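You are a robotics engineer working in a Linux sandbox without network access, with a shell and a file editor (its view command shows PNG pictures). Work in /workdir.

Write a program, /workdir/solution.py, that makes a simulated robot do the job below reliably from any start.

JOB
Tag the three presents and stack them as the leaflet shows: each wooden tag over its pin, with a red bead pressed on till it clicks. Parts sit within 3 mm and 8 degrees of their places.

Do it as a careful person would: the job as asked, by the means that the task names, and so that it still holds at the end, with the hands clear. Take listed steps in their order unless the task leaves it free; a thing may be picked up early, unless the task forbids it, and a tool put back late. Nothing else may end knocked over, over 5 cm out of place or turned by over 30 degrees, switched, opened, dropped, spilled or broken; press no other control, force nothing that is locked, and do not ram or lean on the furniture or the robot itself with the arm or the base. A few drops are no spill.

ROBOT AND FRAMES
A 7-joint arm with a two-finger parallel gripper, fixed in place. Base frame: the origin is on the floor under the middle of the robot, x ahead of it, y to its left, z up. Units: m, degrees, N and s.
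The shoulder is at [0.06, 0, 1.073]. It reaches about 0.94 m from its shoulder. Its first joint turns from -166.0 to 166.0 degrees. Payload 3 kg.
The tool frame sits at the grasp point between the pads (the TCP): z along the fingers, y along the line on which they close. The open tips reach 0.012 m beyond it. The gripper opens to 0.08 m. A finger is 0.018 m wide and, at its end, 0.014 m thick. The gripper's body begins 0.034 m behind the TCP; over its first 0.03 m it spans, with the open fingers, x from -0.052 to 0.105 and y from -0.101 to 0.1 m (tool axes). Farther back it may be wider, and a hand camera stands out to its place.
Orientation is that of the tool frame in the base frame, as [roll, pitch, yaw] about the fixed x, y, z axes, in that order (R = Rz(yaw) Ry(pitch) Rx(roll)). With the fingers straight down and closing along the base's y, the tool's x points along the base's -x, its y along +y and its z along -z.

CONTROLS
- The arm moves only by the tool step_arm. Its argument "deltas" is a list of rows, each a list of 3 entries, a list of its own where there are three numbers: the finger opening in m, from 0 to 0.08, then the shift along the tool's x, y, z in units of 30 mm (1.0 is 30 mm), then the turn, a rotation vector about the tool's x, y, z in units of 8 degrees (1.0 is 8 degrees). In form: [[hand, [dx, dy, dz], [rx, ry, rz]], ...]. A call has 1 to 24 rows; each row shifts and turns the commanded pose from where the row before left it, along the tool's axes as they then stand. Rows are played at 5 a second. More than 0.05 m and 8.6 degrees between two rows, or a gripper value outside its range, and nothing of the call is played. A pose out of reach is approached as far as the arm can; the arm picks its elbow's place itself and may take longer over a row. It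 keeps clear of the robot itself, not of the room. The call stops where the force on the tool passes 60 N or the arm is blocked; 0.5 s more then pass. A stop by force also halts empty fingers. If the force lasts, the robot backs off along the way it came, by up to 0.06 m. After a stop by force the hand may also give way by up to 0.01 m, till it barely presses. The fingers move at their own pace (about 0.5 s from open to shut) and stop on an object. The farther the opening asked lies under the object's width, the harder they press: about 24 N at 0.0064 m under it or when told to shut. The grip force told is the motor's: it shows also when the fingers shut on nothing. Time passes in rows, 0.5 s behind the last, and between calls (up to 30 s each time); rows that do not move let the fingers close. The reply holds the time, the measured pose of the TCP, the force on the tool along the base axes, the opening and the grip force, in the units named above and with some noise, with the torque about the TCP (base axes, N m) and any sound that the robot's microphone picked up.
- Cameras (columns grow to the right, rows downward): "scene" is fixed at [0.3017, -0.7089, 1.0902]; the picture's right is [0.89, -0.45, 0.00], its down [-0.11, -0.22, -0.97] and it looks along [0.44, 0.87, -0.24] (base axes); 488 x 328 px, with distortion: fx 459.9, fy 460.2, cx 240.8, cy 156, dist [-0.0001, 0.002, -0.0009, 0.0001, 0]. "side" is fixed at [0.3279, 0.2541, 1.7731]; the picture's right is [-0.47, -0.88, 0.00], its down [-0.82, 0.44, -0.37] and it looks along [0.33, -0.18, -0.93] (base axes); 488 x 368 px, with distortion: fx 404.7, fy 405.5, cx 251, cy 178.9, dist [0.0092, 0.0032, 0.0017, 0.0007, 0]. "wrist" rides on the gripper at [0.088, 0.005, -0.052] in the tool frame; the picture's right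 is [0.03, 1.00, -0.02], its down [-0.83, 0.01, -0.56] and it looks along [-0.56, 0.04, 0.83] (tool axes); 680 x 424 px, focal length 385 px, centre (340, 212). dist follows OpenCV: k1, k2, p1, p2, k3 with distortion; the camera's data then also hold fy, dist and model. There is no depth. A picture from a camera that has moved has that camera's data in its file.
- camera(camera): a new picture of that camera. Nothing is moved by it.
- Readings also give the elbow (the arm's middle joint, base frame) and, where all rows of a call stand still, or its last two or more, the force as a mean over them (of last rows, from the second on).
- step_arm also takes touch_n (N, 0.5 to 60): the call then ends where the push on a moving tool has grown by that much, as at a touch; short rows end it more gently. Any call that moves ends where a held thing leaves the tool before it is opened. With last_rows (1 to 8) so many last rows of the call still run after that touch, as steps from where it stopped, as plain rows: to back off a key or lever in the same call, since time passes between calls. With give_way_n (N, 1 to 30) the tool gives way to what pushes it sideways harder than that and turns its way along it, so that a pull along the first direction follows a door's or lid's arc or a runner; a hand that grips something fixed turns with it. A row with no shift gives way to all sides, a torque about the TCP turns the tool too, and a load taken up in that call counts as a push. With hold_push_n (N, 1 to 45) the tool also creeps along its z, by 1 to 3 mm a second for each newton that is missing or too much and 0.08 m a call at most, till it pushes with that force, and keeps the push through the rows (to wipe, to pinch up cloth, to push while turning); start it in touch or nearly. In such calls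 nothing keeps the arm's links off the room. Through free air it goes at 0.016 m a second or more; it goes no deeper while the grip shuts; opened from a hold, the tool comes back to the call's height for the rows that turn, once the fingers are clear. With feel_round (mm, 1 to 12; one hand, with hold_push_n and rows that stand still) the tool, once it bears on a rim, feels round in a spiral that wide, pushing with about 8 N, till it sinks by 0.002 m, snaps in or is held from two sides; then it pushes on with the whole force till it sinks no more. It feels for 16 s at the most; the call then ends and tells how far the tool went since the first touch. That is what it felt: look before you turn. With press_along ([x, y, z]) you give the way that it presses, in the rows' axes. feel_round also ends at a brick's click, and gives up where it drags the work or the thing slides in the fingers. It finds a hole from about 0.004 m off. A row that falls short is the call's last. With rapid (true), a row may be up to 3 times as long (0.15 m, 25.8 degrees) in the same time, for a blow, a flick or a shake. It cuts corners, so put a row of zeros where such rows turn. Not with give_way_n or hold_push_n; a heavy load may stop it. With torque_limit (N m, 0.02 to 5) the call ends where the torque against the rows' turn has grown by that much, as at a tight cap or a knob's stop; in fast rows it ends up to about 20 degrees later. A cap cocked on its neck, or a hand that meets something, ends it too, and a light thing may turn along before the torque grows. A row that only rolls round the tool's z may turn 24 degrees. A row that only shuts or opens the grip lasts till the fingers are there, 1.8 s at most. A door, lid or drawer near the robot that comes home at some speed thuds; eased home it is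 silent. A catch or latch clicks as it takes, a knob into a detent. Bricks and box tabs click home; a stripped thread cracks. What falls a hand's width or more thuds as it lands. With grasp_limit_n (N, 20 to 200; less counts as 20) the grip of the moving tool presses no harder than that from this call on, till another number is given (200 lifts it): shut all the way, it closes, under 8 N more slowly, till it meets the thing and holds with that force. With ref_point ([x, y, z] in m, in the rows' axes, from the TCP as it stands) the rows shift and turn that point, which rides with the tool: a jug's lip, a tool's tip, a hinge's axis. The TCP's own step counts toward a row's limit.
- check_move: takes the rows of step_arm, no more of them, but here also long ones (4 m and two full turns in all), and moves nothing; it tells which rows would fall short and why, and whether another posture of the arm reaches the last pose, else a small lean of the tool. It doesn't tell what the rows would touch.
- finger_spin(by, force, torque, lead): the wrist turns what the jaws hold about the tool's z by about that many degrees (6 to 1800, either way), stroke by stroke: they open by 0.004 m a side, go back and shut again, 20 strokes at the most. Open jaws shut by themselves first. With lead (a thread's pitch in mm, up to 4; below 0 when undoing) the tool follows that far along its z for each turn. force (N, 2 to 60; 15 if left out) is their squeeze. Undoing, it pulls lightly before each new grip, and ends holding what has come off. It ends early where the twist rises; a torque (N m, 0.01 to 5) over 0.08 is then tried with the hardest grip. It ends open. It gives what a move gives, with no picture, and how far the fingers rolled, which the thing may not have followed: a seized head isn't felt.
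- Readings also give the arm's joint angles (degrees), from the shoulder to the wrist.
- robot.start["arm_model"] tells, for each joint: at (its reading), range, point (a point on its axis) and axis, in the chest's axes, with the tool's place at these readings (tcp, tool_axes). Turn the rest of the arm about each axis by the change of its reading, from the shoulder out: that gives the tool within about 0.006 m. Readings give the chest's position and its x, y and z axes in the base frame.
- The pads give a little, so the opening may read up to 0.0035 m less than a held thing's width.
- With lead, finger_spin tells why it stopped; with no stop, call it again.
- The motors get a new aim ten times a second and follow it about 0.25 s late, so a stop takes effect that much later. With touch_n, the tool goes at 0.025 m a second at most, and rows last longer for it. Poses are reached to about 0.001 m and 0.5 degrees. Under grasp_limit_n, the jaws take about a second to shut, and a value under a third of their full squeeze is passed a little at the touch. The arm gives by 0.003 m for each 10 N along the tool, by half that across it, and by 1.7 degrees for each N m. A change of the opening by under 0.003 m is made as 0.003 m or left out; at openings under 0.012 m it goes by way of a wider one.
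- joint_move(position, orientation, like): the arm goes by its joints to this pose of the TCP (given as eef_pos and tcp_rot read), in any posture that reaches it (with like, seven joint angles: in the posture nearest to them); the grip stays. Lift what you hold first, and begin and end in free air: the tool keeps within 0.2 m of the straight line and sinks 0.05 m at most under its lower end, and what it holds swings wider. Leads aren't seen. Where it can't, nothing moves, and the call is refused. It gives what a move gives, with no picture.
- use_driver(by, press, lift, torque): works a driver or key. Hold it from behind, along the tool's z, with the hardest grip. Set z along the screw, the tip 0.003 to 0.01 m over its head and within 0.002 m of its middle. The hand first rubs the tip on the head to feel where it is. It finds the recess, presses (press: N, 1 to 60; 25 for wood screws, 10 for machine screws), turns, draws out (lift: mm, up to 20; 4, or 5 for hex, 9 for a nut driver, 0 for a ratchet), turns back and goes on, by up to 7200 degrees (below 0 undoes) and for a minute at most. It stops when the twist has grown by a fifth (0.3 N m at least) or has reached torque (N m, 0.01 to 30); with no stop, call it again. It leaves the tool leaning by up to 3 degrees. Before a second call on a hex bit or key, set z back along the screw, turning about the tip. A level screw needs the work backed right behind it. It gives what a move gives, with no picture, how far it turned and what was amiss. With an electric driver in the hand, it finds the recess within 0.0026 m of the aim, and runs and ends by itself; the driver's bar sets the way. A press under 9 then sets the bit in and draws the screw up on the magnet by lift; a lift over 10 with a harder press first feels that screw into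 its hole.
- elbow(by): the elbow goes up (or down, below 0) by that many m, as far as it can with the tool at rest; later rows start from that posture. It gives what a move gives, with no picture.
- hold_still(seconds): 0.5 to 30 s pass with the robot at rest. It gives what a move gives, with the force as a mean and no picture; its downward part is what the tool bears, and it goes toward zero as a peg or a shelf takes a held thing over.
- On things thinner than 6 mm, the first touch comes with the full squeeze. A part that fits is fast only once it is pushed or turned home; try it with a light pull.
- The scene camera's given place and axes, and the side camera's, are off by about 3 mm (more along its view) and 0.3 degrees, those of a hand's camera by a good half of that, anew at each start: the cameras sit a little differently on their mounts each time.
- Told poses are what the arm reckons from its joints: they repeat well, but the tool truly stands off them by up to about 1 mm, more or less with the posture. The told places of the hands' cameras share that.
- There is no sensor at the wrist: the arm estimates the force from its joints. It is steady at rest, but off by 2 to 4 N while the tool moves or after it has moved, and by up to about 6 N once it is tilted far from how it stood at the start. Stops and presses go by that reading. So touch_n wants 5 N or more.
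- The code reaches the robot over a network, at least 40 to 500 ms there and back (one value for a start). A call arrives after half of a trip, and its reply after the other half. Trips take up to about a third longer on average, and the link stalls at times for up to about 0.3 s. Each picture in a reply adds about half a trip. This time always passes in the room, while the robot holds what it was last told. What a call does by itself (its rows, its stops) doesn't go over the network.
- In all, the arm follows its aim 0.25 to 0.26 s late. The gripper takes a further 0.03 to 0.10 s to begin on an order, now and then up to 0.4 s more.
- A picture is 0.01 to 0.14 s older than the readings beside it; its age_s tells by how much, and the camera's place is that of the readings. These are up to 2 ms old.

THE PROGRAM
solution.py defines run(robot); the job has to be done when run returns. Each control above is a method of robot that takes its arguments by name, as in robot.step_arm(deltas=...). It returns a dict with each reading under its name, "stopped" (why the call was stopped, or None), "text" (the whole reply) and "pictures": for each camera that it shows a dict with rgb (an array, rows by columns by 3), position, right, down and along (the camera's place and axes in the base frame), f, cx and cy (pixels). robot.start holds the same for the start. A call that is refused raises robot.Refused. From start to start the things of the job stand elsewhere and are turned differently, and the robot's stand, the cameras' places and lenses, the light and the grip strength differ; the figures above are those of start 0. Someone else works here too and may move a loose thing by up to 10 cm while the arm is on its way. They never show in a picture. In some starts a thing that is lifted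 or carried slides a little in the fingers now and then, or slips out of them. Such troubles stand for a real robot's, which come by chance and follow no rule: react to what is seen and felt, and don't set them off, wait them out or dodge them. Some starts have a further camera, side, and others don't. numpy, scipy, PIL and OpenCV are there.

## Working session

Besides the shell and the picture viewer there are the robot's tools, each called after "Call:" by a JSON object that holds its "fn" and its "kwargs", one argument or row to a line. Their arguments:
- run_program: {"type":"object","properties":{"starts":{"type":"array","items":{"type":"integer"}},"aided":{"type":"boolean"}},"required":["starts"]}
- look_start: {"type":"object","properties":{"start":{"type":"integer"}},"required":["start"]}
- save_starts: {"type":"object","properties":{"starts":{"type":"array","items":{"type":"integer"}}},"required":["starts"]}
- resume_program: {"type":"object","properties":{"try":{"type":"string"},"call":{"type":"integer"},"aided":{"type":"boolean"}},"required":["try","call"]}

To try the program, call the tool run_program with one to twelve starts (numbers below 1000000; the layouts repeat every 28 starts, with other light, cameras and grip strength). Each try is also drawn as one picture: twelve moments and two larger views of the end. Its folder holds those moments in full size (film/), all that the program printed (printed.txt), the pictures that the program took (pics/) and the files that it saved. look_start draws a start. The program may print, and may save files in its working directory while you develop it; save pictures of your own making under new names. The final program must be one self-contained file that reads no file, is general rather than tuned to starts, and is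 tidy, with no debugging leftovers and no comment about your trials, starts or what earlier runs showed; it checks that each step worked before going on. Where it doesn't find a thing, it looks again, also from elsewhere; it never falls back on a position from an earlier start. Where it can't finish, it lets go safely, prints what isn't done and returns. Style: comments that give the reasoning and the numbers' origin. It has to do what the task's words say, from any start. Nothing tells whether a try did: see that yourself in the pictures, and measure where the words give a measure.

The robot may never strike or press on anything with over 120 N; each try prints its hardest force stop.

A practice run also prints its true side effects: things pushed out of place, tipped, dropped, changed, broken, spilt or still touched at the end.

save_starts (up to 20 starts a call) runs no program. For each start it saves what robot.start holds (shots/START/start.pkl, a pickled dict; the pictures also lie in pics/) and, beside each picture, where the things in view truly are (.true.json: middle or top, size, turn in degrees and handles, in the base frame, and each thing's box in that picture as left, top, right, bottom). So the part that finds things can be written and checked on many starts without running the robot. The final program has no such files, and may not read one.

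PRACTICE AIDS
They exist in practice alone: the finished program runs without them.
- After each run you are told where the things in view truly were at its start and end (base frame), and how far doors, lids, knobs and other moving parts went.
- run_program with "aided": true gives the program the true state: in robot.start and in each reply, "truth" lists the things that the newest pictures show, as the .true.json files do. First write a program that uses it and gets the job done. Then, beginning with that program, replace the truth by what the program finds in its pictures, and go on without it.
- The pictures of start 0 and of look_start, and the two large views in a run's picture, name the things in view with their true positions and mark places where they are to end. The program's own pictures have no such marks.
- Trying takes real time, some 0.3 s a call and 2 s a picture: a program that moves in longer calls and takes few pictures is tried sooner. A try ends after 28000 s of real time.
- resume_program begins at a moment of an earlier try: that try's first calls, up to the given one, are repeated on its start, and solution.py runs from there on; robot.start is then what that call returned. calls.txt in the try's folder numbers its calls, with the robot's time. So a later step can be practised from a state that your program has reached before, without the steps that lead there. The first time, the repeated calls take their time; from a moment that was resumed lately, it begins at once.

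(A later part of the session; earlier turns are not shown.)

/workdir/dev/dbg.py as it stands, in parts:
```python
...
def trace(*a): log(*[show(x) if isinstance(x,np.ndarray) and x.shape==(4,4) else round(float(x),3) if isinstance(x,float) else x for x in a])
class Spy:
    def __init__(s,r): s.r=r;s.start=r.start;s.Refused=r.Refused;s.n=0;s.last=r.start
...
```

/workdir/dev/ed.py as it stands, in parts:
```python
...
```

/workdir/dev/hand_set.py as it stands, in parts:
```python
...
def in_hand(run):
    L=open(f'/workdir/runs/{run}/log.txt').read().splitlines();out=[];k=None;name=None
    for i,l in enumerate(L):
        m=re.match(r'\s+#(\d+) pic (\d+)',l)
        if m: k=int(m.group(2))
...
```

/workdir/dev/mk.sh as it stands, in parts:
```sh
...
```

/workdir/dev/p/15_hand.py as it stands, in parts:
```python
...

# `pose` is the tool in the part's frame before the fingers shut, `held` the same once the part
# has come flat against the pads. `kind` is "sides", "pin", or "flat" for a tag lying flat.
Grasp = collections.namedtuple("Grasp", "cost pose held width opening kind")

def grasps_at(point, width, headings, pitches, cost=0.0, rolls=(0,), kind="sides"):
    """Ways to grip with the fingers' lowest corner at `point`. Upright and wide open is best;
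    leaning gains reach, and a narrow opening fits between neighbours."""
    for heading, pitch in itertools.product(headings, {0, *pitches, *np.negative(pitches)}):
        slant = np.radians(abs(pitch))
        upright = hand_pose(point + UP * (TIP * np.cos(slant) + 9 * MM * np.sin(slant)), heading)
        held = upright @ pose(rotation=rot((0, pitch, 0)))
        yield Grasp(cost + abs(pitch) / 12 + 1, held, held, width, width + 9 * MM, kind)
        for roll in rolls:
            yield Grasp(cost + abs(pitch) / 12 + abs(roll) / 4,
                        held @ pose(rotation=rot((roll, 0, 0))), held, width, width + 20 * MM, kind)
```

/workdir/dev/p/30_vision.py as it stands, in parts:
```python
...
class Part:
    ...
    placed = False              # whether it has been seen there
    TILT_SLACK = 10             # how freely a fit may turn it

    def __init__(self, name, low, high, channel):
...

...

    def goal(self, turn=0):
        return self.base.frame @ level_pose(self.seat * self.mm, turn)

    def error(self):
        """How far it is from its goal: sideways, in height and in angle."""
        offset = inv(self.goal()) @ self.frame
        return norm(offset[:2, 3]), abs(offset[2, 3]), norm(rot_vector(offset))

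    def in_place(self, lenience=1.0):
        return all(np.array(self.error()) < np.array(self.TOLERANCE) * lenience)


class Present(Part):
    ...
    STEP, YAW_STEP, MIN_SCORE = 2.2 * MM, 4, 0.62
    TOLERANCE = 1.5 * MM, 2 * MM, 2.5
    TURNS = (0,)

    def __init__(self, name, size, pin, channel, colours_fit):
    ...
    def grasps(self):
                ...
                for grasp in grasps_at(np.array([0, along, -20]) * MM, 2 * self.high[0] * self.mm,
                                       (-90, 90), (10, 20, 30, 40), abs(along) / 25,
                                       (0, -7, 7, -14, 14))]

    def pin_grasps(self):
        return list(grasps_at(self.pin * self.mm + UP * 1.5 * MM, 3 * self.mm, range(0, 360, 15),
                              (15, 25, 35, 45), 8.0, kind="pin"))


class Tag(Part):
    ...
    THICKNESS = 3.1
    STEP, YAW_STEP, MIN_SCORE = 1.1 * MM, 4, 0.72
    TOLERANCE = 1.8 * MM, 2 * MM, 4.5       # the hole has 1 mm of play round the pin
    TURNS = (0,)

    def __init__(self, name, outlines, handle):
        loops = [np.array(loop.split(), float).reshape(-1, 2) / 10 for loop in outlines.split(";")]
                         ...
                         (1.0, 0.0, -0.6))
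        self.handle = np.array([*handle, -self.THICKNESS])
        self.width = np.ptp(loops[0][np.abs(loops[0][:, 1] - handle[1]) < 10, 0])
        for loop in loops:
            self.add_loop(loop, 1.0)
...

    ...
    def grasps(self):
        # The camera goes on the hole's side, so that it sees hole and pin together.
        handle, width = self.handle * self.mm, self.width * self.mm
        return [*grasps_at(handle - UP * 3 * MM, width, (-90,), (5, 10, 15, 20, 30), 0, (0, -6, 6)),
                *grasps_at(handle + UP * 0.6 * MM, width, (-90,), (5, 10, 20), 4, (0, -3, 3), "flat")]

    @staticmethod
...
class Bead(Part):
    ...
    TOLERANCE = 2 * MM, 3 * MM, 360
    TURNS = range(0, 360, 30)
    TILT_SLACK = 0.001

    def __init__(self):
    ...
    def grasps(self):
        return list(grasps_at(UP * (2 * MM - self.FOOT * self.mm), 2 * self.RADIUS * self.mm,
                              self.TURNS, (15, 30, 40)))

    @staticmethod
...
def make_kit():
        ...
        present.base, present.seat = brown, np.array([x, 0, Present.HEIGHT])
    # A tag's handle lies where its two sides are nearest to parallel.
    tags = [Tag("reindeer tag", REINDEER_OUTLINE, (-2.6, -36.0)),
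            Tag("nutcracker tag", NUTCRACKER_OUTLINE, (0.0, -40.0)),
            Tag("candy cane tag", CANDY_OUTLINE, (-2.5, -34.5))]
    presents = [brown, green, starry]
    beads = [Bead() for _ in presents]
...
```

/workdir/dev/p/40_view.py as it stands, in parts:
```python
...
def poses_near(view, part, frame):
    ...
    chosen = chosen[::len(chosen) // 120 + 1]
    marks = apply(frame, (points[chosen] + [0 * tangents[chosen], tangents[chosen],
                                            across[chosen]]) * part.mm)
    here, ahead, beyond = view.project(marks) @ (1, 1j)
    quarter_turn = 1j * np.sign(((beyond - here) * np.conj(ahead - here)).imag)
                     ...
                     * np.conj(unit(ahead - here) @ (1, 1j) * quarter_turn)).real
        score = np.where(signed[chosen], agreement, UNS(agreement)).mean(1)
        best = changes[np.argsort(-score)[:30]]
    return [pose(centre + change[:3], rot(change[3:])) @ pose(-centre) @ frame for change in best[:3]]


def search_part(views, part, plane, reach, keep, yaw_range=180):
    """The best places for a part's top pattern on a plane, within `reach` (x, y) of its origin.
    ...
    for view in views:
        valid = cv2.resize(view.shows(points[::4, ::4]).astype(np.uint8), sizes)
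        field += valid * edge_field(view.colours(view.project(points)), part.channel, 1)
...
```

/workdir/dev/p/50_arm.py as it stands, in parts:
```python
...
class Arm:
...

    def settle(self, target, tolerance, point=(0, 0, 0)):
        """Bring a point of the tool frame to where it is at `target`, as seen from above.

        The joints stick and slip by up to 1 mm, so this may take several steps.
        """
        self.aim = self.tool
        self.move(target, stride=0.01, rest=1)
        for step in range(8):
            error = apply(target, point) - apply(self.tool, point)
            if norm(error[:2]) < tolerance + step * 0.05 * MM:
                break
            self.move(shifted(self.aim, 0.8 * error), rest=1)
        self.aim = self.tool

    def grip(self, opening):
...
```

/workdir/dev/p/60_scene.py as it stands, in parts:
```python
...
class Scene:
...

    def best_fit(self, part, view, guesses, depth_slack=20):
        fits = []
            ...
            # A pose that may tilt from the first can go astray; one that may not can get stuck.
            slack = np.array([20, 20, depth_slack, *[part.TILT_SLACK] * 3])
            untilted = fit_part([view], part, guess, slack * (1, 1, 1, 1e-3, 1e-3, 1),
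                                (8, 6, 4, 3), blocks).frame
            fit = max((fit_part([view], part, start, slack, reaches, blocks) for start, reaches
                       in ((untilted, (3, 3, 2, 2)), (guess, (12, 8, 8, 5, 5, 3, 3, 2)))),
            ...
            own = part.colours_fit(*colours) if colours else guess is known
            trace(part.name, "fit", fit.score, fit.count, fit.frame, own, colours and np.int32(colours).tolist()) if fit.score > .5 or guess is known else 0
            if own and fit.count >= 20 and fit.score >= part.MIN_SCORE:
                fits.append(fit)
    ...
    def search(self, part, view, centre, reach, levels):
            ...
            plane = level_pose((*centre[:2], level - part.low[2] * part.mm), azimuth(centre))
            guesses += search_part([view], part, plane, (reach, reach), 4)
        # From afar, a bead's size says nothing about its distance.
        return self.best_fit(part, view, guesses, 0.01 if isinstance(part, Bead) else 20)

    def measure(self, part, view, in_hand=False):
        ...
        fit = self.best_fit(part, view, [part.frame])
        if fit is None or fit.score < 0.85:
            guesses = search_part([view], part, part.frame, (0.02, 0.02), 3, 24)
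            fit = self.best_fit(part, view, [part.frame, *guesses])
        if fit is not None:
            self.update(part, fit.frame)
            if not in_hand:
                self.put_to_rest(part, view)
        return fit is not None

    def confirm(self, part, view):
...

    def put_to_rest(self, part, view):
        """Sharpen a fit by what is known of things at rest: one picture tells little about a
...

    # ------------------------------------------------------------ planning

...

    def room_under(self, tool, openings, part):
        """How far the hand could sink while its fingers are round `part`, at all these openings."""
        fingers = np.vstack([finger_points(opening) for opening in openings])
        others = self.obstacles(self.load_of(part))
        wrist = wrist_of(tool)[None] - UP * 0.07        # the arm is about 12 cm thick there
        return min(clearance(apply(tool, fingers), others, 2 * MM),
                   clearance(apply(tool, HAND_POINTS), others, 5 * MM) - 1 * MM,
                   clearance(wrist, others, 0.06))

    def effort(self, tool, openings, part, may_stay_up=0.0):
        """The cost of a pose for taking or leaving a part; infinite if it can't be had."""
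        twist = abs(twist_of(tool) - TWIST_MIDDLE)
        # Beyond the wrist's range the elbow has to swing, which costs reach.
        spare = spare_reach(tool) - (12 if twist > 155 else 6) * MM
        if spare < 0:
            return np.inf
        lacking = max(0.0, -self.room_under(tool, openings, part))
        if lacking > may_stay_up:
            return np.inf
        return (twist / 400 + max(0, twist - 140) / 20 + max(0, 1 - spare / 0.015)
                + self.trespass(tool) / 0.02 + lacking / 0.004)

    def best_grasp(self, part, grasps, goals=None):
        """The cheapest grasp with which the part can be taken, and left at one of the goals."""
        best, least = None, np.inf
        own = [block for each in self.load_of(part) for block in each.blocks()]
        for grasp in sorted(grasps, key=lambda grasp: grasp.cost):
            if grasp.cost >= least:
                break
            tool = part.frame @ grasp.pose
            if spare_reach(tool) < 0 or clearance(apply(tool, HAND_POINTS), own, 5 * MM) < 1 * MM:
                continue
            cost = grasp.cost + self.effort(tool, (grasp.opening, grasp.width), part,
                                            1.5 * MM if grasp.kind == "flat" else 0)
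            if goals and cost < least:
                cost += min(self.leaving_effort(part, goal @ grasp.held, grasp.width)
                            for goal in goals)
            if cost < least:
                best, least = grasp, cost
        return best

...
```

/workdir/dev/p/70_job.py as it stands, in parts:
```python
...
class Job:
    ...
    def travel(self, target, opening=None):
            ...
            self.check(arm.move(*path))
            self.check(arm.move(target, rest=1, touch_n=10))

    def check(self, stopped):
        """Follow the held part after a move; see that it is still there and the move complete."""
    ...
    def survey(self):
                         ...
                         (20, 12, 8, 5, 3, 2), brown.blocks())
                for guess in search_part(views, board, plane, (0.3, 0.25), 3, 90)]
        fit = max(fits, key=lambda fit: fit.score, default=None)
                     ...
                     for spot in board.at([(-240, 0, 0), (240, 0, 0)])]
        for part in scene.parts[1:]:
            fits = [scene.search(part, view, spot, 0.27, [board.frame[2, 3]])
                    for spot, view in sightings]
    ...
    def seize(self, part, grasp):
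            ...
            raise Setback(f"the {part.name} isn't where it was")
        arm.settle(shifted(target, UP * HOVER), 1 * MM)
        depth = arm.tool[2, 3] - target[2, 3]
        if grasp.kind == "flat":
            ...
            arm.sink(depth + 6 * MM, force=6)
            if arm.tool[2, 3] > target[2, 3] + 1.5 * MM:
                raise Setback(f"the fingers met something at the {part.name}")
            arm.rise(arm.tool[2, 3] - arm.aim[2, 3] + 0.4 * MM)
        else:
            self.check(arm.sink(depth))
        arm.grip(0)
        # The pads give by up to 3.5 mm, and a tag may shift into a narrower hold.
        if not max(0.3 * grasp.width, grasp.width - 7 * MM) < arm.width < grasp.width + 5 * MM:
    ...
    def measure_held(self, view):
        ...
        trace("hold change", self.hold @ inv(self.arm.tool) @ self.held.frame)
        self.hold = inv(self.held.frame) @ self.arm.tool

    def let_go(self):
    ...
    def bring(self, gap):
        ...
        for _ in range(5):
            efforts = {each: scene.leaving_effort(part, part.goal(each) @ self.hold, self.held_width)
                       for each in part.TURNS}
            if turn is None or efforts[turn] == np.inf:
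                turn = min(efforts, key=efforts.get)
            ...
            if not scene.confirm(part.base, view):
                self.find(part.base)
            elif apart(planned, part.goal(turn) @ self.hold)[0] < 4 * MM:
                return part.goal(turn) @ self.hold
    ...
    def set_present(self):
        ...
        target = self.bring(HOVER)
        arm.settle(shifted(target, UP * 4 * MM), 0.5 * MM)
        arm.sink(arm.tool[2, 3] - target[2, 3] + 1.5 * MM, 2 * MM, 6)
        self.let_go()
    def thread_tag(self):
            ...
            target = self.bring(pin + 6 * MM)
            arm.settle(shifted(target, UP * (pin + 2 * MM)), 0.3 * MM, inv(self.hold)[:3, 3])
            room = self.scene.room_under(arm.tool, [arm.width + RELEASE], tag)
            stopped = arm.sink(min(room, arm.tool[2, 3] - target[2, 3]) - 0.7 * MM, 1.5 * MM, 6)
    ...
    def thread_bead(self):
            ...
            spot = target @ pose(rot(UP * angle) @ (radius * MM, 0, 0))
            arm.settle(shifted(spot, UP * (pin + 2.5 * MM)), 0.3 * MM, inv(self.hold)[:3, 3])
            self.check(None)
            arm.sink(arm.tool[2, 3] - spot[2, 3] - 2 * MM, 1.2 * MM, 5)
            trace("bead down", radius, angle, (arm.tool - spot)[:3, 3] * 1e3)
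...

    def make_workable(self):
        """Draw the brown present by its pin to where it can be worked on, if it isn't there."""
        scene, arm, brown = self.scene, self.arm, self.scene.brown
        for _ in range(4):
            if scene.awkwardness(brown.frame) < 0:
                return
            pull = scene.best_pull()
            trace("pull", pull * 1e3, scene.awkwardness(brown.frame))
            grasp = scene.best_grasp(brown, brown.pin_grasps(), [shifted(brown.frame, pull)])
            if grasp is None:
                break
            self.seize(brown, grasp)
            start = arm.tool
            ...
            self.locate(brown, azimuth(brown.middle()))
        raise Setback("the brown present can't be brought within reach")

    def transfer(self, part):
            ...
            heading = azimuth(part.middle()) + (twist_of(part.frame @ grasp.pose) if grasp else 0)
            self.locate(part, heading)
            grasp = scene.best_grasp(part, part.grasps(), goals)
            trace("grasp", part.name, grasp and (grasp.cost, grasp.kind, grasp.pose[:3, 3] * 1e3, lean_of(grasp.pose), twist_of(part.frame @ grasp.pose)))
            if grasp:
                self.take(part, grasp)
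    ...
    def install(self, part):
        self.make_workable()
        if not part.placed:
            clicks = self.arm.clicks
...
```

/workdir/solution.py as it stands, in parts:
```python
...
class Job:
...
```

```bash
cd /workdir/dev; cat > e9.py <<'E'
from ed import sub
sub('15',
'''# `pose` is the tool in the part's frame before the fingers shut, `held` the same once the part
# has come flat against the pads. `kind` is "sides", "pin", or "flat" for a tag lying flat.''',
'''# `pose` is the tool in the part's frame before the fingers shut, `held` the same once they have
# pushed the part to their middle. `kind` is "sides", "pin", or "flat" for a tag with no room
# under its edges.''',
'''def grasps_at(point, width, headings, pitches, cost=0.0, rolls=(0,), kind="sides"):
    """Ways to grip with the fingers' lowest corner at `point`. Upright and wide open is best;
    leaning gains reach, and a narrow opening fits between neighbours."""
    for heading, pitch in itertools.product(headings, {0, *pitches, *np.negative(pitches)}):
''','''def both_ways(values):
    return sorted({0, *values, *np.negative(values)})


def grasps_at(point, width, headings, pitches, cost=0.0, rolls=(), shifts=(), kind="sides"):
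    """Ways to grip with the fingers' lowest corner at `point`. Upright, centred and wide open is
    best; leaning gains reach, and a narrow opening or a shift (mm) avoids a neighbour."""
    for heading, pitch in itertools.product(headings, both_ways(pitches)):
''',
'''        held = upright @ pose(rotation=rot((0, pitch, 0)))
        yield Grasp(cost + abs(pitch) / 12 + 1, held, held, width, width + 9 * MM, kind)
        for roll in rolls:
            yield Grasp(cost + abs(pitch) / 12 + abs(roll) / 4,
                        held @ pose(rotation=rot((roll, 0, 0))), held, width, width + 20 * MM, kind)
''','''        pitched = upright @ pose(rotation=rot((0, pitch, 0)))
        yield Grasp(cost + abs(pitch) / 12 + 1, pitched, pitched, width, width + 9 * MM, kind)
        for roll, shift in itertools.product(both_ways(rolls), both_ways(shifts)):
            held = pitched @ pose(rotation=rot((roll, 0, 0)))
            yield Grasp(cost + abs(pitch) / 12 + abs(roll) / 4 + abs(shift) / 6,
                        held @ pose((0, shift * MM, 0)), held, width, width + 20 * MM, kind)
''')
sub('30',
'''    TILT_SLACK = 10             # how freely a fit may turn it
''','''    SLACK = 20, 20, 20, 10, 10, 10      # how freely a fit may shift (mm) and turn it
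    SURE_SCORE = 0.85           # from this share of matched edges on, no better fit is sought
    TURNS = [(0, 0, 0)]         # the ways in which it may be turned when it is put in place
''',
'''    def goal(self, turn=0):
        return self.base.frame @ level_pose(self.seat * self.mm, turn)

    def error(self):
        """How far it is from its goal: sideways, in height and in angle."""
        offset = inv(self.goal()) @ self.frame
        return norm(offset[:2, 3]), abs(offset[2, 3]), norm(rot_vector(offset))
''','''    def goal(self, turn=(0, 0, 0)):
        return self.base.frame @ pose(self.seat * self.mm, rot(turn))

    def error(self, point=(0, 0, 0)):
        """How far a point of it is from its goal: sideways, in height, and the part's angle."""
        shift = apply(inv(self.goal()), self.at(point)) - np.multiply(point, self.mm)
        return np.array([norm(shift[:2]), abs(shift[2]), apart(self.goal(), self.frame)[1]])
''',
'''        return all(np.array(self.error()) < np.array(self.TOLERANCE) * lenience)''',
'''        return all(self.error((self.low + self.high) / 2) < np.array(self.TOLERANCE) * lenience)''',
'''    TOLERANCE = 1.5 * MM, 2 * MM, 2.5
    TURNS = (0,)
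''','''    TOLERANCE = 1.6 * MM, 2 * MM, 2.5
''',
'''(0, -7, 7, -14, 14))]

    def pin_grasps(self):
        return list(grasps_at(self.pin * self.mm + UP * 1.5 * MM, 3 * self.mm, range(0, 360, 15),
                              (15, 25, 35, 45), 8.0, kind="pin"))
''','''rolls=(7, 14))]

    def pin_grasps(self, height=1.5, width=3):
        return list(grasps_at(self.pin * self.mm + UP * height * MM, width * self.mm,
                              range(0, 360, 15), (15, 25, 35, 45), 8.0, kind="pin"))
''',
'''                                       (-90, 90), (10, 20, 30, 40), abs(along) / 25,
                                       rolls''','''                                       (-90, 90), (10, 20, 30, 40), abs(along) / 25, rolls''',
'''    STEP, YAW_STEP, MIN_SCORE = 1.1 * MM, 4, 0.72
    TOLERANCE = 1.8 * MM, 2 * MM, 4.5       # the hole has 1 mm of play round the pin
    TURNS = (0,)

    def __init__(self, name, outlines, handle):''','''    STEP, YAW_STEP, MIN_SCORE, SURE_SCORE = 1.1 * MM, 4, 0.72, 0.95
    TOLERANCE = 1.9 * MM, 2 * MM, 4.5       # the hole has 1 mm of play round the pin,
    # with which it also goes on a little askew.
    TURNS = [(0, 0, 0), (5, 0, 0), (-5, 0, 0), (0, 3, 0), (0, -3, 0), (0, 6, 0), (0, -6, 0)]

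    def __init__(self, name, outlines, handles):''',
'''        self.handle = np.array([*handle, -self.THICKNESS])
        self.width = np.ptp(loops[0][np.abs(loops[0][:, 1] - handle[1]) < 10, 0])
''','''        self.handles = []       # middle and width of what an 18 mm pad meets at each handle's y
        for y in handles:
            x = loops[0][np.abs(loops[0][:, 1] - y) < 9.5, 0]
            self.handles.append((np.array([(x.min() + x.max()) / 2, y, -self.THICKNESS]), np.ptp(x)))
''',
'''        handle, width = self.handle * self.mm, self.width * self.mm
        return [*grasps_at(handle - UP * 3 * MM, width, (-90,), (5, 10, 15, 20, 30), 0, (0, -6, 6)),
                *grasps_at(handle + UP * 0.6 * MM, width, (-90,), (5, 10, 20), 4, (0, -3, 3), "flat")]
''','''        grasps = []
        for rank, (point, width) in enumerate(self.handles):
            point, width = point * self.mm, width * self.mm
            grasps += grasps_at(point - UP * 3 * MM, width, (-90,), (10, 20, 30), rank / 5,
                                shifts=(2, 4, 6))
            grasps += grasps_at(point + UP * 0.6 * MM, width, (-90,), (5, 10), 3 + rank / 5,
                                kind="flat")
        return grasps
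''',
'''    TURNS = range(0, 360, 30)
    TILT_SLACK = 0.001
''','''    TURNS = [(0, 0, yaw) for yaw in range(0, 360, 30)]
    SLACK = 20, 20, 1, 0.001, 0.001, 0.001      # its outline tells little of its distance
''',
'''        return list(grasps_at(UP * (2 * MM - self.FOOT * self.mm), 2 * self.RADIUS * self.mm,
                              self.TURNS, (15, 30, 40)))
''','''        # The higher grasp clears a tag that lies beside it.
        return [grasp for height, cost in ((2, 0), (4, 2))
                for grasp in grasps_at(UP * (height * MM - self.FOOT * self.mm),
                                       2 * self.RADIUS * self.mm, range(0, 360, 30), (15, 30, 40), cost)]
''',
'''    # A tag's handle lies where its two sides are nearest to parallel.
    tags = [Tag("reindeer tag", REINDEER_OUTLINE, (-2.6, -36.0)),
            Tag("nutcracker tag", NUTCRACKER_OUTLINE, (0.0, -40.0)),
            Tag("candy cane tag", CANDY_OUTLINE, (-2.5, -34.5))]
''','''    # A tag's handles lie where its sides are near parallel and have no notch to catch a pad.
    tags = [Tag("reindeer tag", REINDEER_OUTLINE, (-41, -36, -46)),
            Tag("nutcracker tag", NUTCRACKER_OUTLINE, (-40, -32, -48, -13)),
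            Tag("candy cane tag", CANDY_OUTLINE, (-15, -12))]
''')
sub('40',
'''        score = np.where(signed[chosen], agreement, UNS(agreement)).mean(1)
''','''        score = np.where(signed, agreement, np.abs(agreement)).mean(1)
''',
'''    marks = apply(frame, (points[chosen] + [0 * tangents[chosen], tangents[chosen],
                                            across[chosen]]) * part.mm)
''','''    signed = signed[chosen] | isinstance(part, Tag)     # blurred, wood is lighter than its rim
    marks = apply(frame, np.array([points, points + tangents, points + across])[:, chosen] * part.mm)
''')
sub('50',
'''    def settle(self, target, tolerance, point=(0, 0, 0)):
        """Bring a point of the tool frame to where it is at `target`, as seen from above.

        The joints stick and slip by up to 1 mm, so this may take several steps.
        """
        self.aim = self.tool
        self.move(target, stride=0.01, rest=1)
        for step in range(8):
            error = apply(target, point) - apply(self.tool, point)
            if norm(error[:2]) < tolerance + step * 0.05 * MM:
                break
            self.move(shifted(self.aim, 0.8 * error), rest=1)
        self.aim = self.tool
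''','''    def settle(self, target, aside, point=(0, 0, 0), above=1.5 * MM):
        """Bring a point of the tool frame to within `aside` and `above` of where it is at `target`.

        The joints stick until they are about 1 mm off, so each correction takes a new run-up.
        """
        run_up = 2.5 * MM * (UP + np.cross(UP, outward(target[:3, 3])))
        self.aim, aim = self.tool, target
        for step in range(6):
            stopped = self.move(*[shifted(aim, run_up)] * 2, aim, stride=0.01, rest=1)
            error = apply(target, point) - apply(self.tool, point)
            trace("settle", step, error * 1e3)
            if stopped or max(norm(error[:2]) - aside, abs(error[2]) - above) < step * 0.06 * MM:
                break
            aim = shifted(aim, 0.8 * error)
        self.aim = self.tool
        return stopped

    def lift_elbow(self):
        """Over many moves the elbow wanders to one side, which costs reach and steadiness."""
        if abs(self.joints[2]) > 20 and abs(twist_of(self.tool) - TWIST_MIDDLE) < 145:
            self.read(self.robot.elbow(by=0.2))
            self.aim = self.tool
''')
sub('60',
'''    def best_fit(self, part, view, guesses, depth_slack=20):''','''    def best_fit(self, part, view, guesses):''',
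'''            slack = np.array([20, 20, depth_slack, *[part.TILT_SLACK] * 3])
            untilted = fit_part([view], part, guess, slack * (1, 1, 1, 1e-3, 1e-3, 1),
                                (8, 6, 4, 3), blocks).frame
            fit = max((fit_part([view], part, start, slack, reaches, blocks) for start, reaches''',
'''            untilted = fit_part([view], part, guess, np.multiply(part.SLACK, (1, 1, 1, 1e-3, 1e-3, 1)),
                                (8, 6, 4, 3), blocks).frame
            fit = max((fit_part([view], part, start, part.SLACK, reaches, blocks) for start, reaches''',
'''            guesses += search_part([view], part, plane, (reach, reach), 4)
        # From afar, a bead's size says nothing about its distance.
        return self.best_fit(part, view, guesses, 0.01 if isinstance(part, Bead) else 20)
''','''            guesses += search_part([view], part, plane, (reach, reach), 4,
                                   self.blocks(self.load_of(part)))
        return self.best_fit(part, view, guesses)
''',
'''        if fit is None or fit.score < 0.85:
            guesses = search_part([view], part, part.frame, (0.02, 0.02), 3, 24)
            fit = self.best_fit(part, view, [part.frame, *guesses])
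        if fit is not None:
            self.update(part, fit.frame)
            if not in_hand:
                self.put_to_rest(part, view)
        return fit is not None
''','''        if fit is None or fit.score < part.SURE_SCORE:
            fit = self.best_fit(part, view, [part.frame, *poses_near(view, part, part.frame)])
        if fit is not None:
            self.update(part, fit.frame if in_hand else self.at_rest(part, view, fit))
            trace(part.name, "is", fit.score, fit.count, part.frame)
        return fit is not None
''',
'''            trace(part.name, "fit", fit.score, fit.count, fit.frame, own, colours and np.int32(colours).tolist()) if fit.score > .5 or guess is known else 0
''','''            trace(part.name, "fit", fit.score, fit.count, fit.frame, own, colours and np.int32(colours).tolist()) if (fit.score < .85 or not own or fit.count < 20 if guess is known else fit.score > .7) else 0
''')
g=open('p/60_scene.py').read()
a=g.index('    def put_to_rest');b=g.index('    # ------------------------------------------------------------ planning')
g=g[:a]+'''    def at_rest(self, part, view, fit):
        """Sharpen a fit by what is known of things at rest, as far as the picture bears it out.

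        One picture tells little about a part's height or the last degrees of its tilt, and a
        small piece of a part tells little about its turn.
        """
        blocks = self.blocks([part])
        position, slack = fit.frame[:3, 3], np.minimum(part.SLACK, (5, 5, 2, 0.001, 0.001, 5))
        height, yaw = position[2], yaw_of(fit.frame)
        level = fit_part([view], part, level_pose(position, yaw), slack, (5, 3, 2), blocks)
        unmoved = fit_part([view], part, part.frame, np.minimum(slack, (1, 1, 0.2, 1, 1, 0.05)),
                           (4, 3, 2), blocks)
        if tilt_of(part.frame) < 0.01 and unmoved.evidence > fit.evidence - 6 - 0.15 * fit.count:
            position, yaw = unmoved.frame[:3, 3], yaw_of(unmoved.frame)
            height, slack = position[2], np.minimum(slack, (1, 1, 0.001, 1, 1, 0.001))
        elif tilt_of(fit.frame) > 2.5 and level.evidence < fit.evidence - 6 - 0.05 * fit.count:
            return fit.frame
        *aside, above = position - part.goal()[:3, 3] if part.base else (1, 1, 1)
        if isinstance(part, Bead):
            heights = self.levels_near(part, position, 2 * MM) + Bead.FOOT * part.mm
            if norm(aside) < 5 * MM:
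                heights = [part.goal()[2, 3] + (not part.clicked) * Bead.CLICK_WAY * part.mm]
            height, slack[2] = min(heights, key=lambda z: abs(z - position[2])), 0.001
        elif norm(aside) < 6 * MM and abs(above) < 3.5 * MM:
            height, slack[2] = part.goal()[2, 3], 0.001
        ray = position - view.camera[:3, 3]
        frame = level_pose(position + ray * (height - position[2]) / ray[2], yaw)
        return fit_part([view], part, frame, slack, (3, 2, 2), blocks).frame

'''+g[b:]
a=g.index('    def room_under')
g=g[:a]+'''    def room_under(self, tool, openings, part):
        """How far the hand could sink while its fingers are round `part`, at all these openings."""
        fingers = np.vstack([finger_points(opening) for opening in openings])
        others = self.obstacles(self.load_of(part))
        wrist = wrist_of(tool)[None] - UP * 0.07        # the arm is about 12 cm thick there
        return min(clearance(apply(tool, fingers), others, 1.5 * MM),
                   clearance(apply(tool, HAND_POINTS), others, 5 * MM) - 1 * MM,
                   clearance(wrist, others, 0.06))

    def effort(self, tool, openings, part, may_stay_up=0.0):
        """The cost of a pose for taking or leaving a part; infinite if it can't be had."""
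        twist = abs(twist_of(tool) - TWIST_MIDDLE)
        # Beyond the wrist's range the elbow has to swing, which costs reach.
        spare = spare_reach(tool) - (12 if twist > 155 else 6) * MM
        if spare < 0:
            return np.inf
        lacking = max(0.0, -self.room_under(tool, openings, part))
        if lacking > may_stay_up:
            return np.inf
        return (twist / 400 + max(0, twist - 140) / 20 + max(0, 1 - spare / 0.015)
                + self.trespass(tool) / 0.02 + (lacking / (4.5 * MM)) ** 3)

    def leaving_effort(self, part, goal, held, width):
        # A tag that is threaded on its pin may slide down the rest of the way.
        may_stay_up = (8 if isinstance(part, Tag) else 1) * MM
        return self.effort(goal @ held, [width + RELEASE], part, may_stay_up) + tilt_of(goal) / 3

    def best_grasp(self, part, grasps, goals=None):
        """The cheapest grasp with which the part can be taken, and left at one of the goals."""
        best, least = None, np.inf
        own = [block for each in self.load_of(part) for block in each.blocks()]
        for grasp in sorted(grasps, key=lambda grasp: grasp.cost):
            if grasp.cost >= least:
                break
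            tool = part.frame @ grasp.pose
            if spare_reach(tool) < 0 or clearance(apply(tool, HAND_POINTS), own, 5 * MM) < 1 * MM:
                continue
            cost = grasp.cost + self.effort(tool, (grasp.opening, grasp.width), part,
                                            1.5 * MM if grasp.kind == "flat" else 0)
            if goals and cost < least:
                cost += min(self.leaving_effort(part, goal, grasp.held, grasp.width) for goal in goals)
            if cost < least:
                best, least = grasp._replace(cost=cost), cost
        return best

    def free_place(self, part, held, width):
        """The nearest pose on the board where a held part can be left and easily taken again."""
        board, others = self.board.body(), self.blocks(self.load_of(part)) + self.board.fittings()
        outline = Block(np.eye(4), part.low * part.mm, part.high * part.mm).surface(0.015)
        places = []
        for x, y, turn in itertools.product(range(-340, 341, 20), range(-120, 121, 20),
                                            (0, -25, 25, -50, 50)):
            place = level_pose(self.board.at((x, y, -part.low[2])), yaw_of(part.frame) + turn)
            if 0.4 < radius_of(place[:3, 3]) < 0.76:
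                places.append((apart(place, part.frame)[0] + abs(turn) * MM, place))
        for _, place in sorted(places, key=lambda entry: entry[0]):
            points = apply(place, outline)
            if (board.beside(points).max() < -5 * MM and clearance(points, others, 0.025) > 0
                    and self.leaving_effort(part, place, held, width) < np.inf):
                return place
        return None

    def room_wanted(self, parts):
        """Where the hand has to be to take those of the parts that the stack is in the way of."""
        points, stack = [np.zeros((0, 3))], self.brown.frame
        for part in parts:
            if self.brown.body().beside(part.middle()) > 0:
                hampered = self.best_grasp(part, part.grasps())
                self.update(self.brown, shifted(stack, -UP))
                free = self.best_grasp(part, part.grasps())
                self.update(self.brown, stack)
                if free and (hampered is None or hampered.cost > free.cost + 4):
                    hand = np.vstack([HAND_POINTS, finger_points(free.opening)])
                    points.append(apply(part.frame @ free.pose, hand))
        return np.vstack(points)

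    def awkwardness(self, frame, wanted):
        """By how much the brown present, if at `frame`, is out of the place for work (else < 0).

        Tags and beads go on with an upright hand, which reaches 0.79 m; pressing on a pin that
        overhangs the board would tip the stack; and the `wanted` points have to be free.
        """
        pins = np.array([present.seat + present.pin for present in self.presents])
        handles = pins + [tag.handles[0][0] for tag in self.tags]
        spots = apply(frame, np.vstack([pins, handles]) * self.brown.mm)
        wanted = apply(self.brown.frame @ inv(frame), wanted)
        gaps = [block.beside(wanted[wanted[:, 2] < block.top + 2 * MM]).min(initial=np.inf)
                for part in self.load_of(self.brown) for block in part.blocks()]
        return max(radius_of(spots).max() - 0.79, self.board.body().beside(spots[:3]).max() + 0.01,
                   6 * MM - min(gaps))

    def best_pull(self, wanted):
        """The shortest free way to draw the brown present by its pin into a place for work."""
        brown, board = self.brown, self.board.body()
        others = self.blocks(self.load_of(brown)) + self.board.fittings()
        outline = apply(inv(brown.frame), brown.body().surface(0.015))
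        # Other things stand from about 5 cm beyond the board's edge.
        overhang = max(0.03, board.beside(apply(brown.frame, outline)).max())
        pulls = []
        for direction in range(0, 360, 15):
            step, frame, overlap = rot(UP * direction) @ (5 * MM, 0, 0), brown.frame, 0.0
            for count in range(1, 37):
                # A dragged box turns like one whose friction acts at its corners.
                pin = apply(frame, brown.pin * brown.mm)
                lever = pin - frame[:3, 3]
                turn = np.cross(lever, step) / (norm(brown.high * brown.mm) ** 2 + lever @ lever)
                frame = pose(pin + step, rot(np.degrees(turn))) @ pose(-pin) @ frame
                points = apply(frame, outline)
                overlap += sum(max(0, 5 * MM - block.beside(points).min()) for block in others)
                overlap += max(0, board.beside(points).max() - overhang)
                left = max(0.0, self.awkwardness(frame, wanted) + 0.012)
                pulls.append((count * 5 * MM + 3 * overlap + 10 * left, count * step))
        return min(pulls, key=lambda entry: entry[0])[1]


'''
open('p/60_scene.py','w').write(g)
sub('40','''def search_part(views, part, plane, reach, keep, yaw_range=180):''','''def search_part(views, part, plane, reach, keep, blocks=(), yaw_range=180):''',
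'view.shows(points[::4, ::4])','view.shows(points[::4, ::4], blocks)')
sub('70',
'''            self.check(arm.move(target, rest=1, touch_n=10))
''','''            self.check(arm.move(target, rest=1, touch_n=10))
        arm.lift_elbow()
''',
'(0.3, 0.25), 3, 90)]','(0.3, 0.25), 3, yaw_range=90)]',
'''        for part in scene.parts[1:]:
            fits = [scene.search(''','''        if not any(scene.measure(brown, view) for _, view in sightings[::-1]):
            self.find(brown)
        for part in scene.parts[1:]:
            fits = [scene.search(''',
'''        arm.settle(shifted(target, UP * HOVER), 1 * MM)
''','''        self.check(arm.settle(shifted(target, UP * HOVER), 1 * MM))
''',
'''            if arm.tool[2, 3] > target[2, 3] + 1.5 * MM:
                raise Setback(f"the fingers met something at the {part.name}")
            arm.rise(arm.tool[2, 3] - arm.aim[2, 3] + 0.4 * MM)
''','''            if arm.tool[2, 3] > target[2, 3] + 1.5 * MM:
                raise Setback(f"the fingers met something at the {part.name}")
            if arm.tool[2, 3] > target[2, 3] - 2.5 * MM:
                arm.rise(arm.tool[2, 3] - arm.aim[2, 3] + 0.4 * MM)
            else:       # the tag lies on something narrow, over which the fingers have to shut
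                arm.settle(target, 1.5 * MM, above=0.3 * MM)
''',
'''        self.hold = inv(self.held.frame) @ self.arm.tool
''','''        self.hold = inv(self.held.frame) @ self.arm.tool
''',
'''scene.leaving_effort(part, part.goal(each) @ self.hold, self.held_width)''','''scene.leaving_effort(part, part.goal(each), self.hold, self.held_width)''',
'''            if turn is None or efforts[turn] == np.inf:''','''            if turn is None or efforts[turn] > min(efforts.values()) + 1:''',
'''                self.find(part.base)
            elif''','''                self.find(scene.brown)
                if part.base is not scene.brown:
                    self.locate(part.base, azimuth(part.base.middle()))
            elif''',
'''        arm.settle(shifted(target, UP * 4 * MM), 0.5 * MM)
''','''        self.check(arm.settle(shifted(target, UP * 4 * MM), 0.4 * MM))
''',
'''            arm.settle(shifted(target, UP * (pin + 2 * MM)), 0.3 * MM, inv(self.hold)[:3, 3])
''','''            self.check(arm.settle(shifted(target, UP * (pin + 2 * MM)), 0.3 * MM,
                                  inv(self.hold)[:3, 3]))
''',
'''            arm.settle(shifted(spot, UP * (pin + 2.5 * MM)), 0.3 * MM, inv(self.hold)[:3, 3])
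            self.check(None)
''','''            self.check(arm.settle(shifted(spot, UP * (pin + 2.5 * MM)), 0.3 * MM,
                                  inv(self.hold)[:3, 3]))
''',
'''    def make_workable(self):
        """Draw the brown present by its pin to where it can be worked on, if it isn't there."""
        scene, arm, brown = self.scene, self.arm, self.scene.brown
        for _ in range(4):
            if scene.awkwardness(brown.frame) < 0:
                return
            pull = scene.best_pull()
            trace("pull", pull * 1e3, scene.awkwardness(brown.frame))
            grasp = scene.best_grasp(brown, brown.pin_grasps(), [shifted(brown.frame, pull)])
            if grasp is None:
                break
''','''    def make_workable(self, kind):
        """Draw the brown present by its pin to where parts of a kind can be taken and put on."""
        scene, arm, brown = self.scene, self.arm, self.scene.brown
        grasps = brown.pin_grasps(1.5 + Tag.THICKNESS * scene.tags[0].placed,
                                  2 * Bead.RADIUS if scene.beads[0].placed else 3)
        for _ in range(4):
            wanted = scene.room_wanted([part for part in self.undone() if isinstance(part, kind)])
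            if scene.awkwardness(brown.frame, wanted) < 0:
                return
            pull = scene.best_pull(wanted)
            trace("pull", pull * 1e3, scene.awkwardness(brown.frame, wanted), len(wanted))
            grasp = scene.best_grasp(brown, grasps, [shifted(brown.frame, pull)])
            if grasp is None or norm(pull) < 8 * MM:
                return
''',
'''        raise Setback("the brown present can't be brought within reach")
''','',
'''        self.make_workable()
''','''        self.make_workable(type(part))
''',
'''            self.locate(part, heading)
            grasp =''','''            self.locate(part, heading)
            if part.in_place(0.8):
                return
            grasp =''',
)
E
python3 e9.py && cat > offplan.py <<'E'
from vis import *
import sys
QUIET[0]=1
def scene_of(s):
    T=truth(s);S=Scene();g=lambda n:[t for t in T if t['name'].startswith(n)]
    sc=g('big brown')[0]['size'][0]/.25
    for p,t in zip(S.parts,sum([g(n) for n in ('big brown','slim green','starry','reindeer','nutcracker','candy','red bead')],[])):
        p.mm=sc*MM;p.frame=true_frame(p,t,sc)
    S.board.mm=sc*MM;z=S.brown.frame[2,3]-.045*sc
    B=g('tagging board') or (s<12 and [t for t in truth(s+28) if t['name']=='tagging board'])
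    if B: S.board.frame=level_pose([*B[0]['centre'][:2],z],B[0]['yaw'])
    else:
        a,b,c=[t.middle() for t in S.tags];yaw=np.degrees(np.arctan2(*(a-c)[1::-1]))
        S.board.frame=level_pose([*((a+b+c)/3)[:2],z],yaw)@pose((-.2545*sc,-.061*sc,0))
    return S
def desc(p,g): return 'None' if g is None else f"{g.cost:.1f}{g.kind[0]}"+(f" y{g.held[1,3]/p.mm:.0f}" if isinstance(p,Tag) else '')+(f" sh{norm((g.pose-g.held)[:3,3])*1e3:.0f}" if norm((g.pose-g.held)[:3,3])>1e-4 else '')+(f" L{np.int32(np.round(lean_of(g.pose)[:2]))}" if norm(lean_of(g.pose))>1 else '')
if __name__=='__main__':
  for s in eval(sys.argv[1]):
    S=scene_of(s);o=f'{s}: ';t0=time.time();b0=S.brown.frame
    for p in S.parts[1:]:
        for _ in range(4):
            w=S.room_wanted([q for q in S.parts[1:] if not q.placed and type(q) is type(p)])
            if S.awkwardness(S.brown.frame,w)<0: break
            pull=S.best_pull(w);g=S.best_grasp(S.brown,S.brown.pin_grasps(1.5+3.1*S.tags[0].placed),[shifted(S.brown.frame,pull)])
            o+=f'PULL{np.int32(pull@S.board.frame[:3,:2]*1e3)}{"w"*(len(w)>0)}{"" if g else "NOGRASP"} '
            if g is None or norm(pull)<.008: break
            F=S.brown.frame;n=round(norm(pull)/.005)
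            for k in range(n):
                pin=apply(F,S.brown.pin*p.mm);lv=pin-F[:3,3];F=pose(pin+pull/n,rot(np.degrees(np.cross(lv,pull/n)/(norm(S.brown.high*p.mm)**2+lv@lv))))@pose(-pin)@F
            S.update(S.brown,F)
        g=S.best_grasp(p,p.grasps(),[p.goal(t) for t in p.TURNS])
        if g is None or g.cost>1.3 or isinstance(p,Tag): o+=f'{p.name[:4]} {desc(p,g)} | '
        p.frame=p.goal();p.placed=True
    print(o,f'moved {apart(b0,S.brown.frame)[0]*1e3:.0f}/{apart(b0,S.brown.frame)[1]:.0f} {time.time()-t0:.0f}s')
E
python3 offplan.py 'range(28)' | sed 's/  */ /g'
```

```text
0: star 4.2s L[30 0] | rein 2.7s y-41 sh2 | nutc 1.1s y-40 | cand 2.6s y-15 sh4 | moved 0/0 4s
1: star 1.8s L[-10 0] | rein 1.8s y-41 sh4 | nutc 0.5s y-40 | cand 1.6s y-15 sh6 | moved 0/0 3s
2: PULL[ 6 24] rein 2.4s y-41 sh4 | nutc 0.3s y-40 | cand 1.0s y-15 sh4 | red 3.5s L[ 0 40] | moved 20/4 6s
3: PULL[-63 -14]w rein 4.2s y-36 sh6 L[-10 0] | nutc 4.5s y-40 L[20 0] | cand 2.2s y-15 sh6 | moved 61/6 8s
4: star None | PULL[-34 -1]w rein 4.0f y-41 | nutc 2.7s y-48 | cand 1.1s y-15 sh4 | moved 35/0 6s
5: gree 4.1s L[30 0] | star 1.4s | rein 3.8s y-41 sh6 | nutc 2.2s y-40 | cand 5.0f y-15 | moved 0/0 6s
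6: PULL[-43 -33]w rein 3.1s y-36 sh2 L[-10 0] | nutc 0.7s y-40 | cand 1.8s y-15 sh6 | moved 47/8 5s
7: rein 1.5s y-41 sh2 | nutc 1.1s y-40 sh2 | cand 4.6f y-15 L[-5 0] | moved 0/0 4s
8: PULL[-74 10]w rein 1.4s y-41 | nutc 1.1s y-40 sh2 | cand 4.6s y-12 sh4 L[10 0] | moved 75/1 7s
9: PULL[-42 -35]w rein 5.5s y-41 L[-20 0] | nutc 1.4s y-48 | cand 2.1s y-15 sh6 | moved 50/6 5s
10: star 2.0s L[10 0] | rein 3.5f y-41 | nutc 0.5s y-40 | cand 3.5f y-15 | moved 0/0 5s
11: PULL[-63 12]w rein 2.9s y-41 L[-10 0] | nutc 2.3s y-40 | cand 1.0s y-15 sh2 | moved 65/1 6s
12: star 1.5s | rein 1.8s y-41 sh2 | nutc 0.8s y-40 | cand 2.3s y-15 sh6 | moved 0/0 3s
13: star 2.9s | rein 2.2s y-41 sh6 | nutc 2.0s y-32 sh2 L[-10 0] | cand 3.6f y-15 | moved 0/0 6s
14: rein 2.5s y-41 sh4 | nutc 0.4s y-40 | cand 3.7f y-15 | moved 0/0 4s
15: gree 9.7s L[-20 14] | rein 1.8s y-41 | nutc 0.8s y-40 | cand 2.5s y-15 sh4 L[10 0] | red 3.1s L[-30 0] | moved 0/0 4s
16: star 2.4s L[10 0] | PULL[-109 11]w rein 3.4s y-41 | nutc 2.7s y-40 | cand 5.3f y-15 | moved 88/17 9s
17: PULL[-15 -88] gree None | star 2.2s L[10 0] | rein 3.7s y-41 sh4 L[10 0] | nutc 4.1s y-40 L[20 0] | cand 1.0s y-15 | moved 90/1 5s
18: PULL[-104 2]w rein 3.6s y-41 sh2 | nutc 2.8s y-32 | cand 3.2s y-15 sh6 | moved 87/16 7s
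19: rein 3.9s y-41 sh2 L[10 0] | nutc 1.7s y-48 | cand 1.1s y-15 sh2 | moved 0/0 3s
20: PULL[ 6 -49] gree None | PULL[-10 -79]w rein 2.7s y-41 | nutc 2.2s y-40 | cand 2.1s y-15 sh2 | moved 109/19 6s
21: star None | rein 4.8s y-41 L[-20 0] | nutc 0.4s y-40 | cand 1.1s y-15 sh4 | moved 0/0 3s
22: PULL[-74 2]w rein 2.9s y-41 | nutc 2.3s y-40 | cand 3.8s y-15 sh2 | moved 65/10 7s
23: rein 3.8s y-41 sh4 | nutc 2.6s y-40 | cand 3.3f y-15 | moved 0/0 7s
24: rein 2.3s y-36 L[-10 0] | nutc 1.3s y-40 | cand 1.5s y-12 sh4 | red 1.5s L[-13 -8] | moved 0/0 3s
25: PULL[ 11 -63] star None | rein 3.6s y-36 L[-10 0] | nutc 0.7s y-40 | cand 1.4s y-15 sh4 | red 2.8s L[ 15 -26] | moved 64/4 5s
26: star 1.9s L[10 0] | rein 1.6s y-41 sh2 | nutc 2.5s y-40 | cand 0.7s y-12 | moved 0/0 4s
27: gree 2.1s | star 1.4s | PULL[-64 -4]w rein 2.5s y-41 sh6 | nutc 0.9s y-40 | cand 1.7s y-15 sh2 | moved 65/2 6s
```

```bash
cd /workdir/dev; python3 - <<'E'
from ed import sub
sub('70','''            trace("grasp", part.name, grasp and (grasp.cost, grasp.kind, grasp.pose[:3, 3] * 1e3, lean_of(grasp.pose), twist_of(part.frame @ grasp.pose)))''','''            trace("grasp", part.name, desc(part, grasp))''',
'''trace("relay", part.name, grasp.cost, grasp.kind, grasp.pose[:3, 3] * 1e3, lean_of(grasp.pose), twist_of(part.frame @ grasp.pose))''','''trace("relay", part.name, desc(part, grasp))''')
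sub('dbg.py','class Spy:','''def desc(p,g): return 'None' if g is None else f"{g.cost:.1f}{g.kind[0]} y{g.held[1,3]/p.mm:.0f} sh{norm((g.pose-g.held)[:3,3])*1e3:.0f} L{np.int32(np.round(lean_of(g.pose)[:2]))} tw{twist_of(p.frame@g.pose):.0f}"
class Spy:''')
E
cat > rep.py <<'E'
# rep.py NNN [v] : short report of a batch
import sys,glob,re
for d in sorted(glob.glob(f'/workdir/runs/{sys.argv[1]}_*'),key=lambda d:int(d.split('start')[1])):
    L=open(d+'/log.txt').read().splitlines()
    s=int(d.split('start')[1]);out=[]
    n=0;ins=[];g='';seen={}
    for l in L:
        m=re.match(r'\s+#(\d+) ',l)
        if m: n=m.group(1)
        if l.startswith('grasp'): g=l[6:];th=0
        if l.startswith('threaded'): th+=1
        if l.startswith(('SETBACK','relay','pull','Traceback','note')) or (l.startswith('VERIFY') and 'False' in l) or (l.startswith('bead down') and not l.startswith('bead down 0 0')) or (l.startswith('threaded') and th>1):
            seen[l]=seen.get(l,0)+1
            if seen[l]<3: out.append(f"   {n} {l[:130]}"+(f' <{g}>' if l.startswith(('SETBACK','threaded')) else ''))
        elif l.startswith('INSPECT'):
            v=[float(x) for x in re.findall(r'\d+\.\d*',l)];ins.append(('!' if 'True' in l else '')+f'{v[0]:.1f}'+(f'/{v[2]:.1f}' if 'bead' not in l else ''))
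    print('==',d.split('/')[-1],'L',s%28,'n',n,' '.join(ins))
    for o in out: print(re.sub(r'(?<=\S) +',' ',o))
E
./mk.sh; python3 -c "import ast;ast.parse(open('../solution.py').read())"; rm -rf ../runs/013_*; df -h /workdir | tail -1
```

```text
/dev/vda        252G  3.0G   79G   4% /
```

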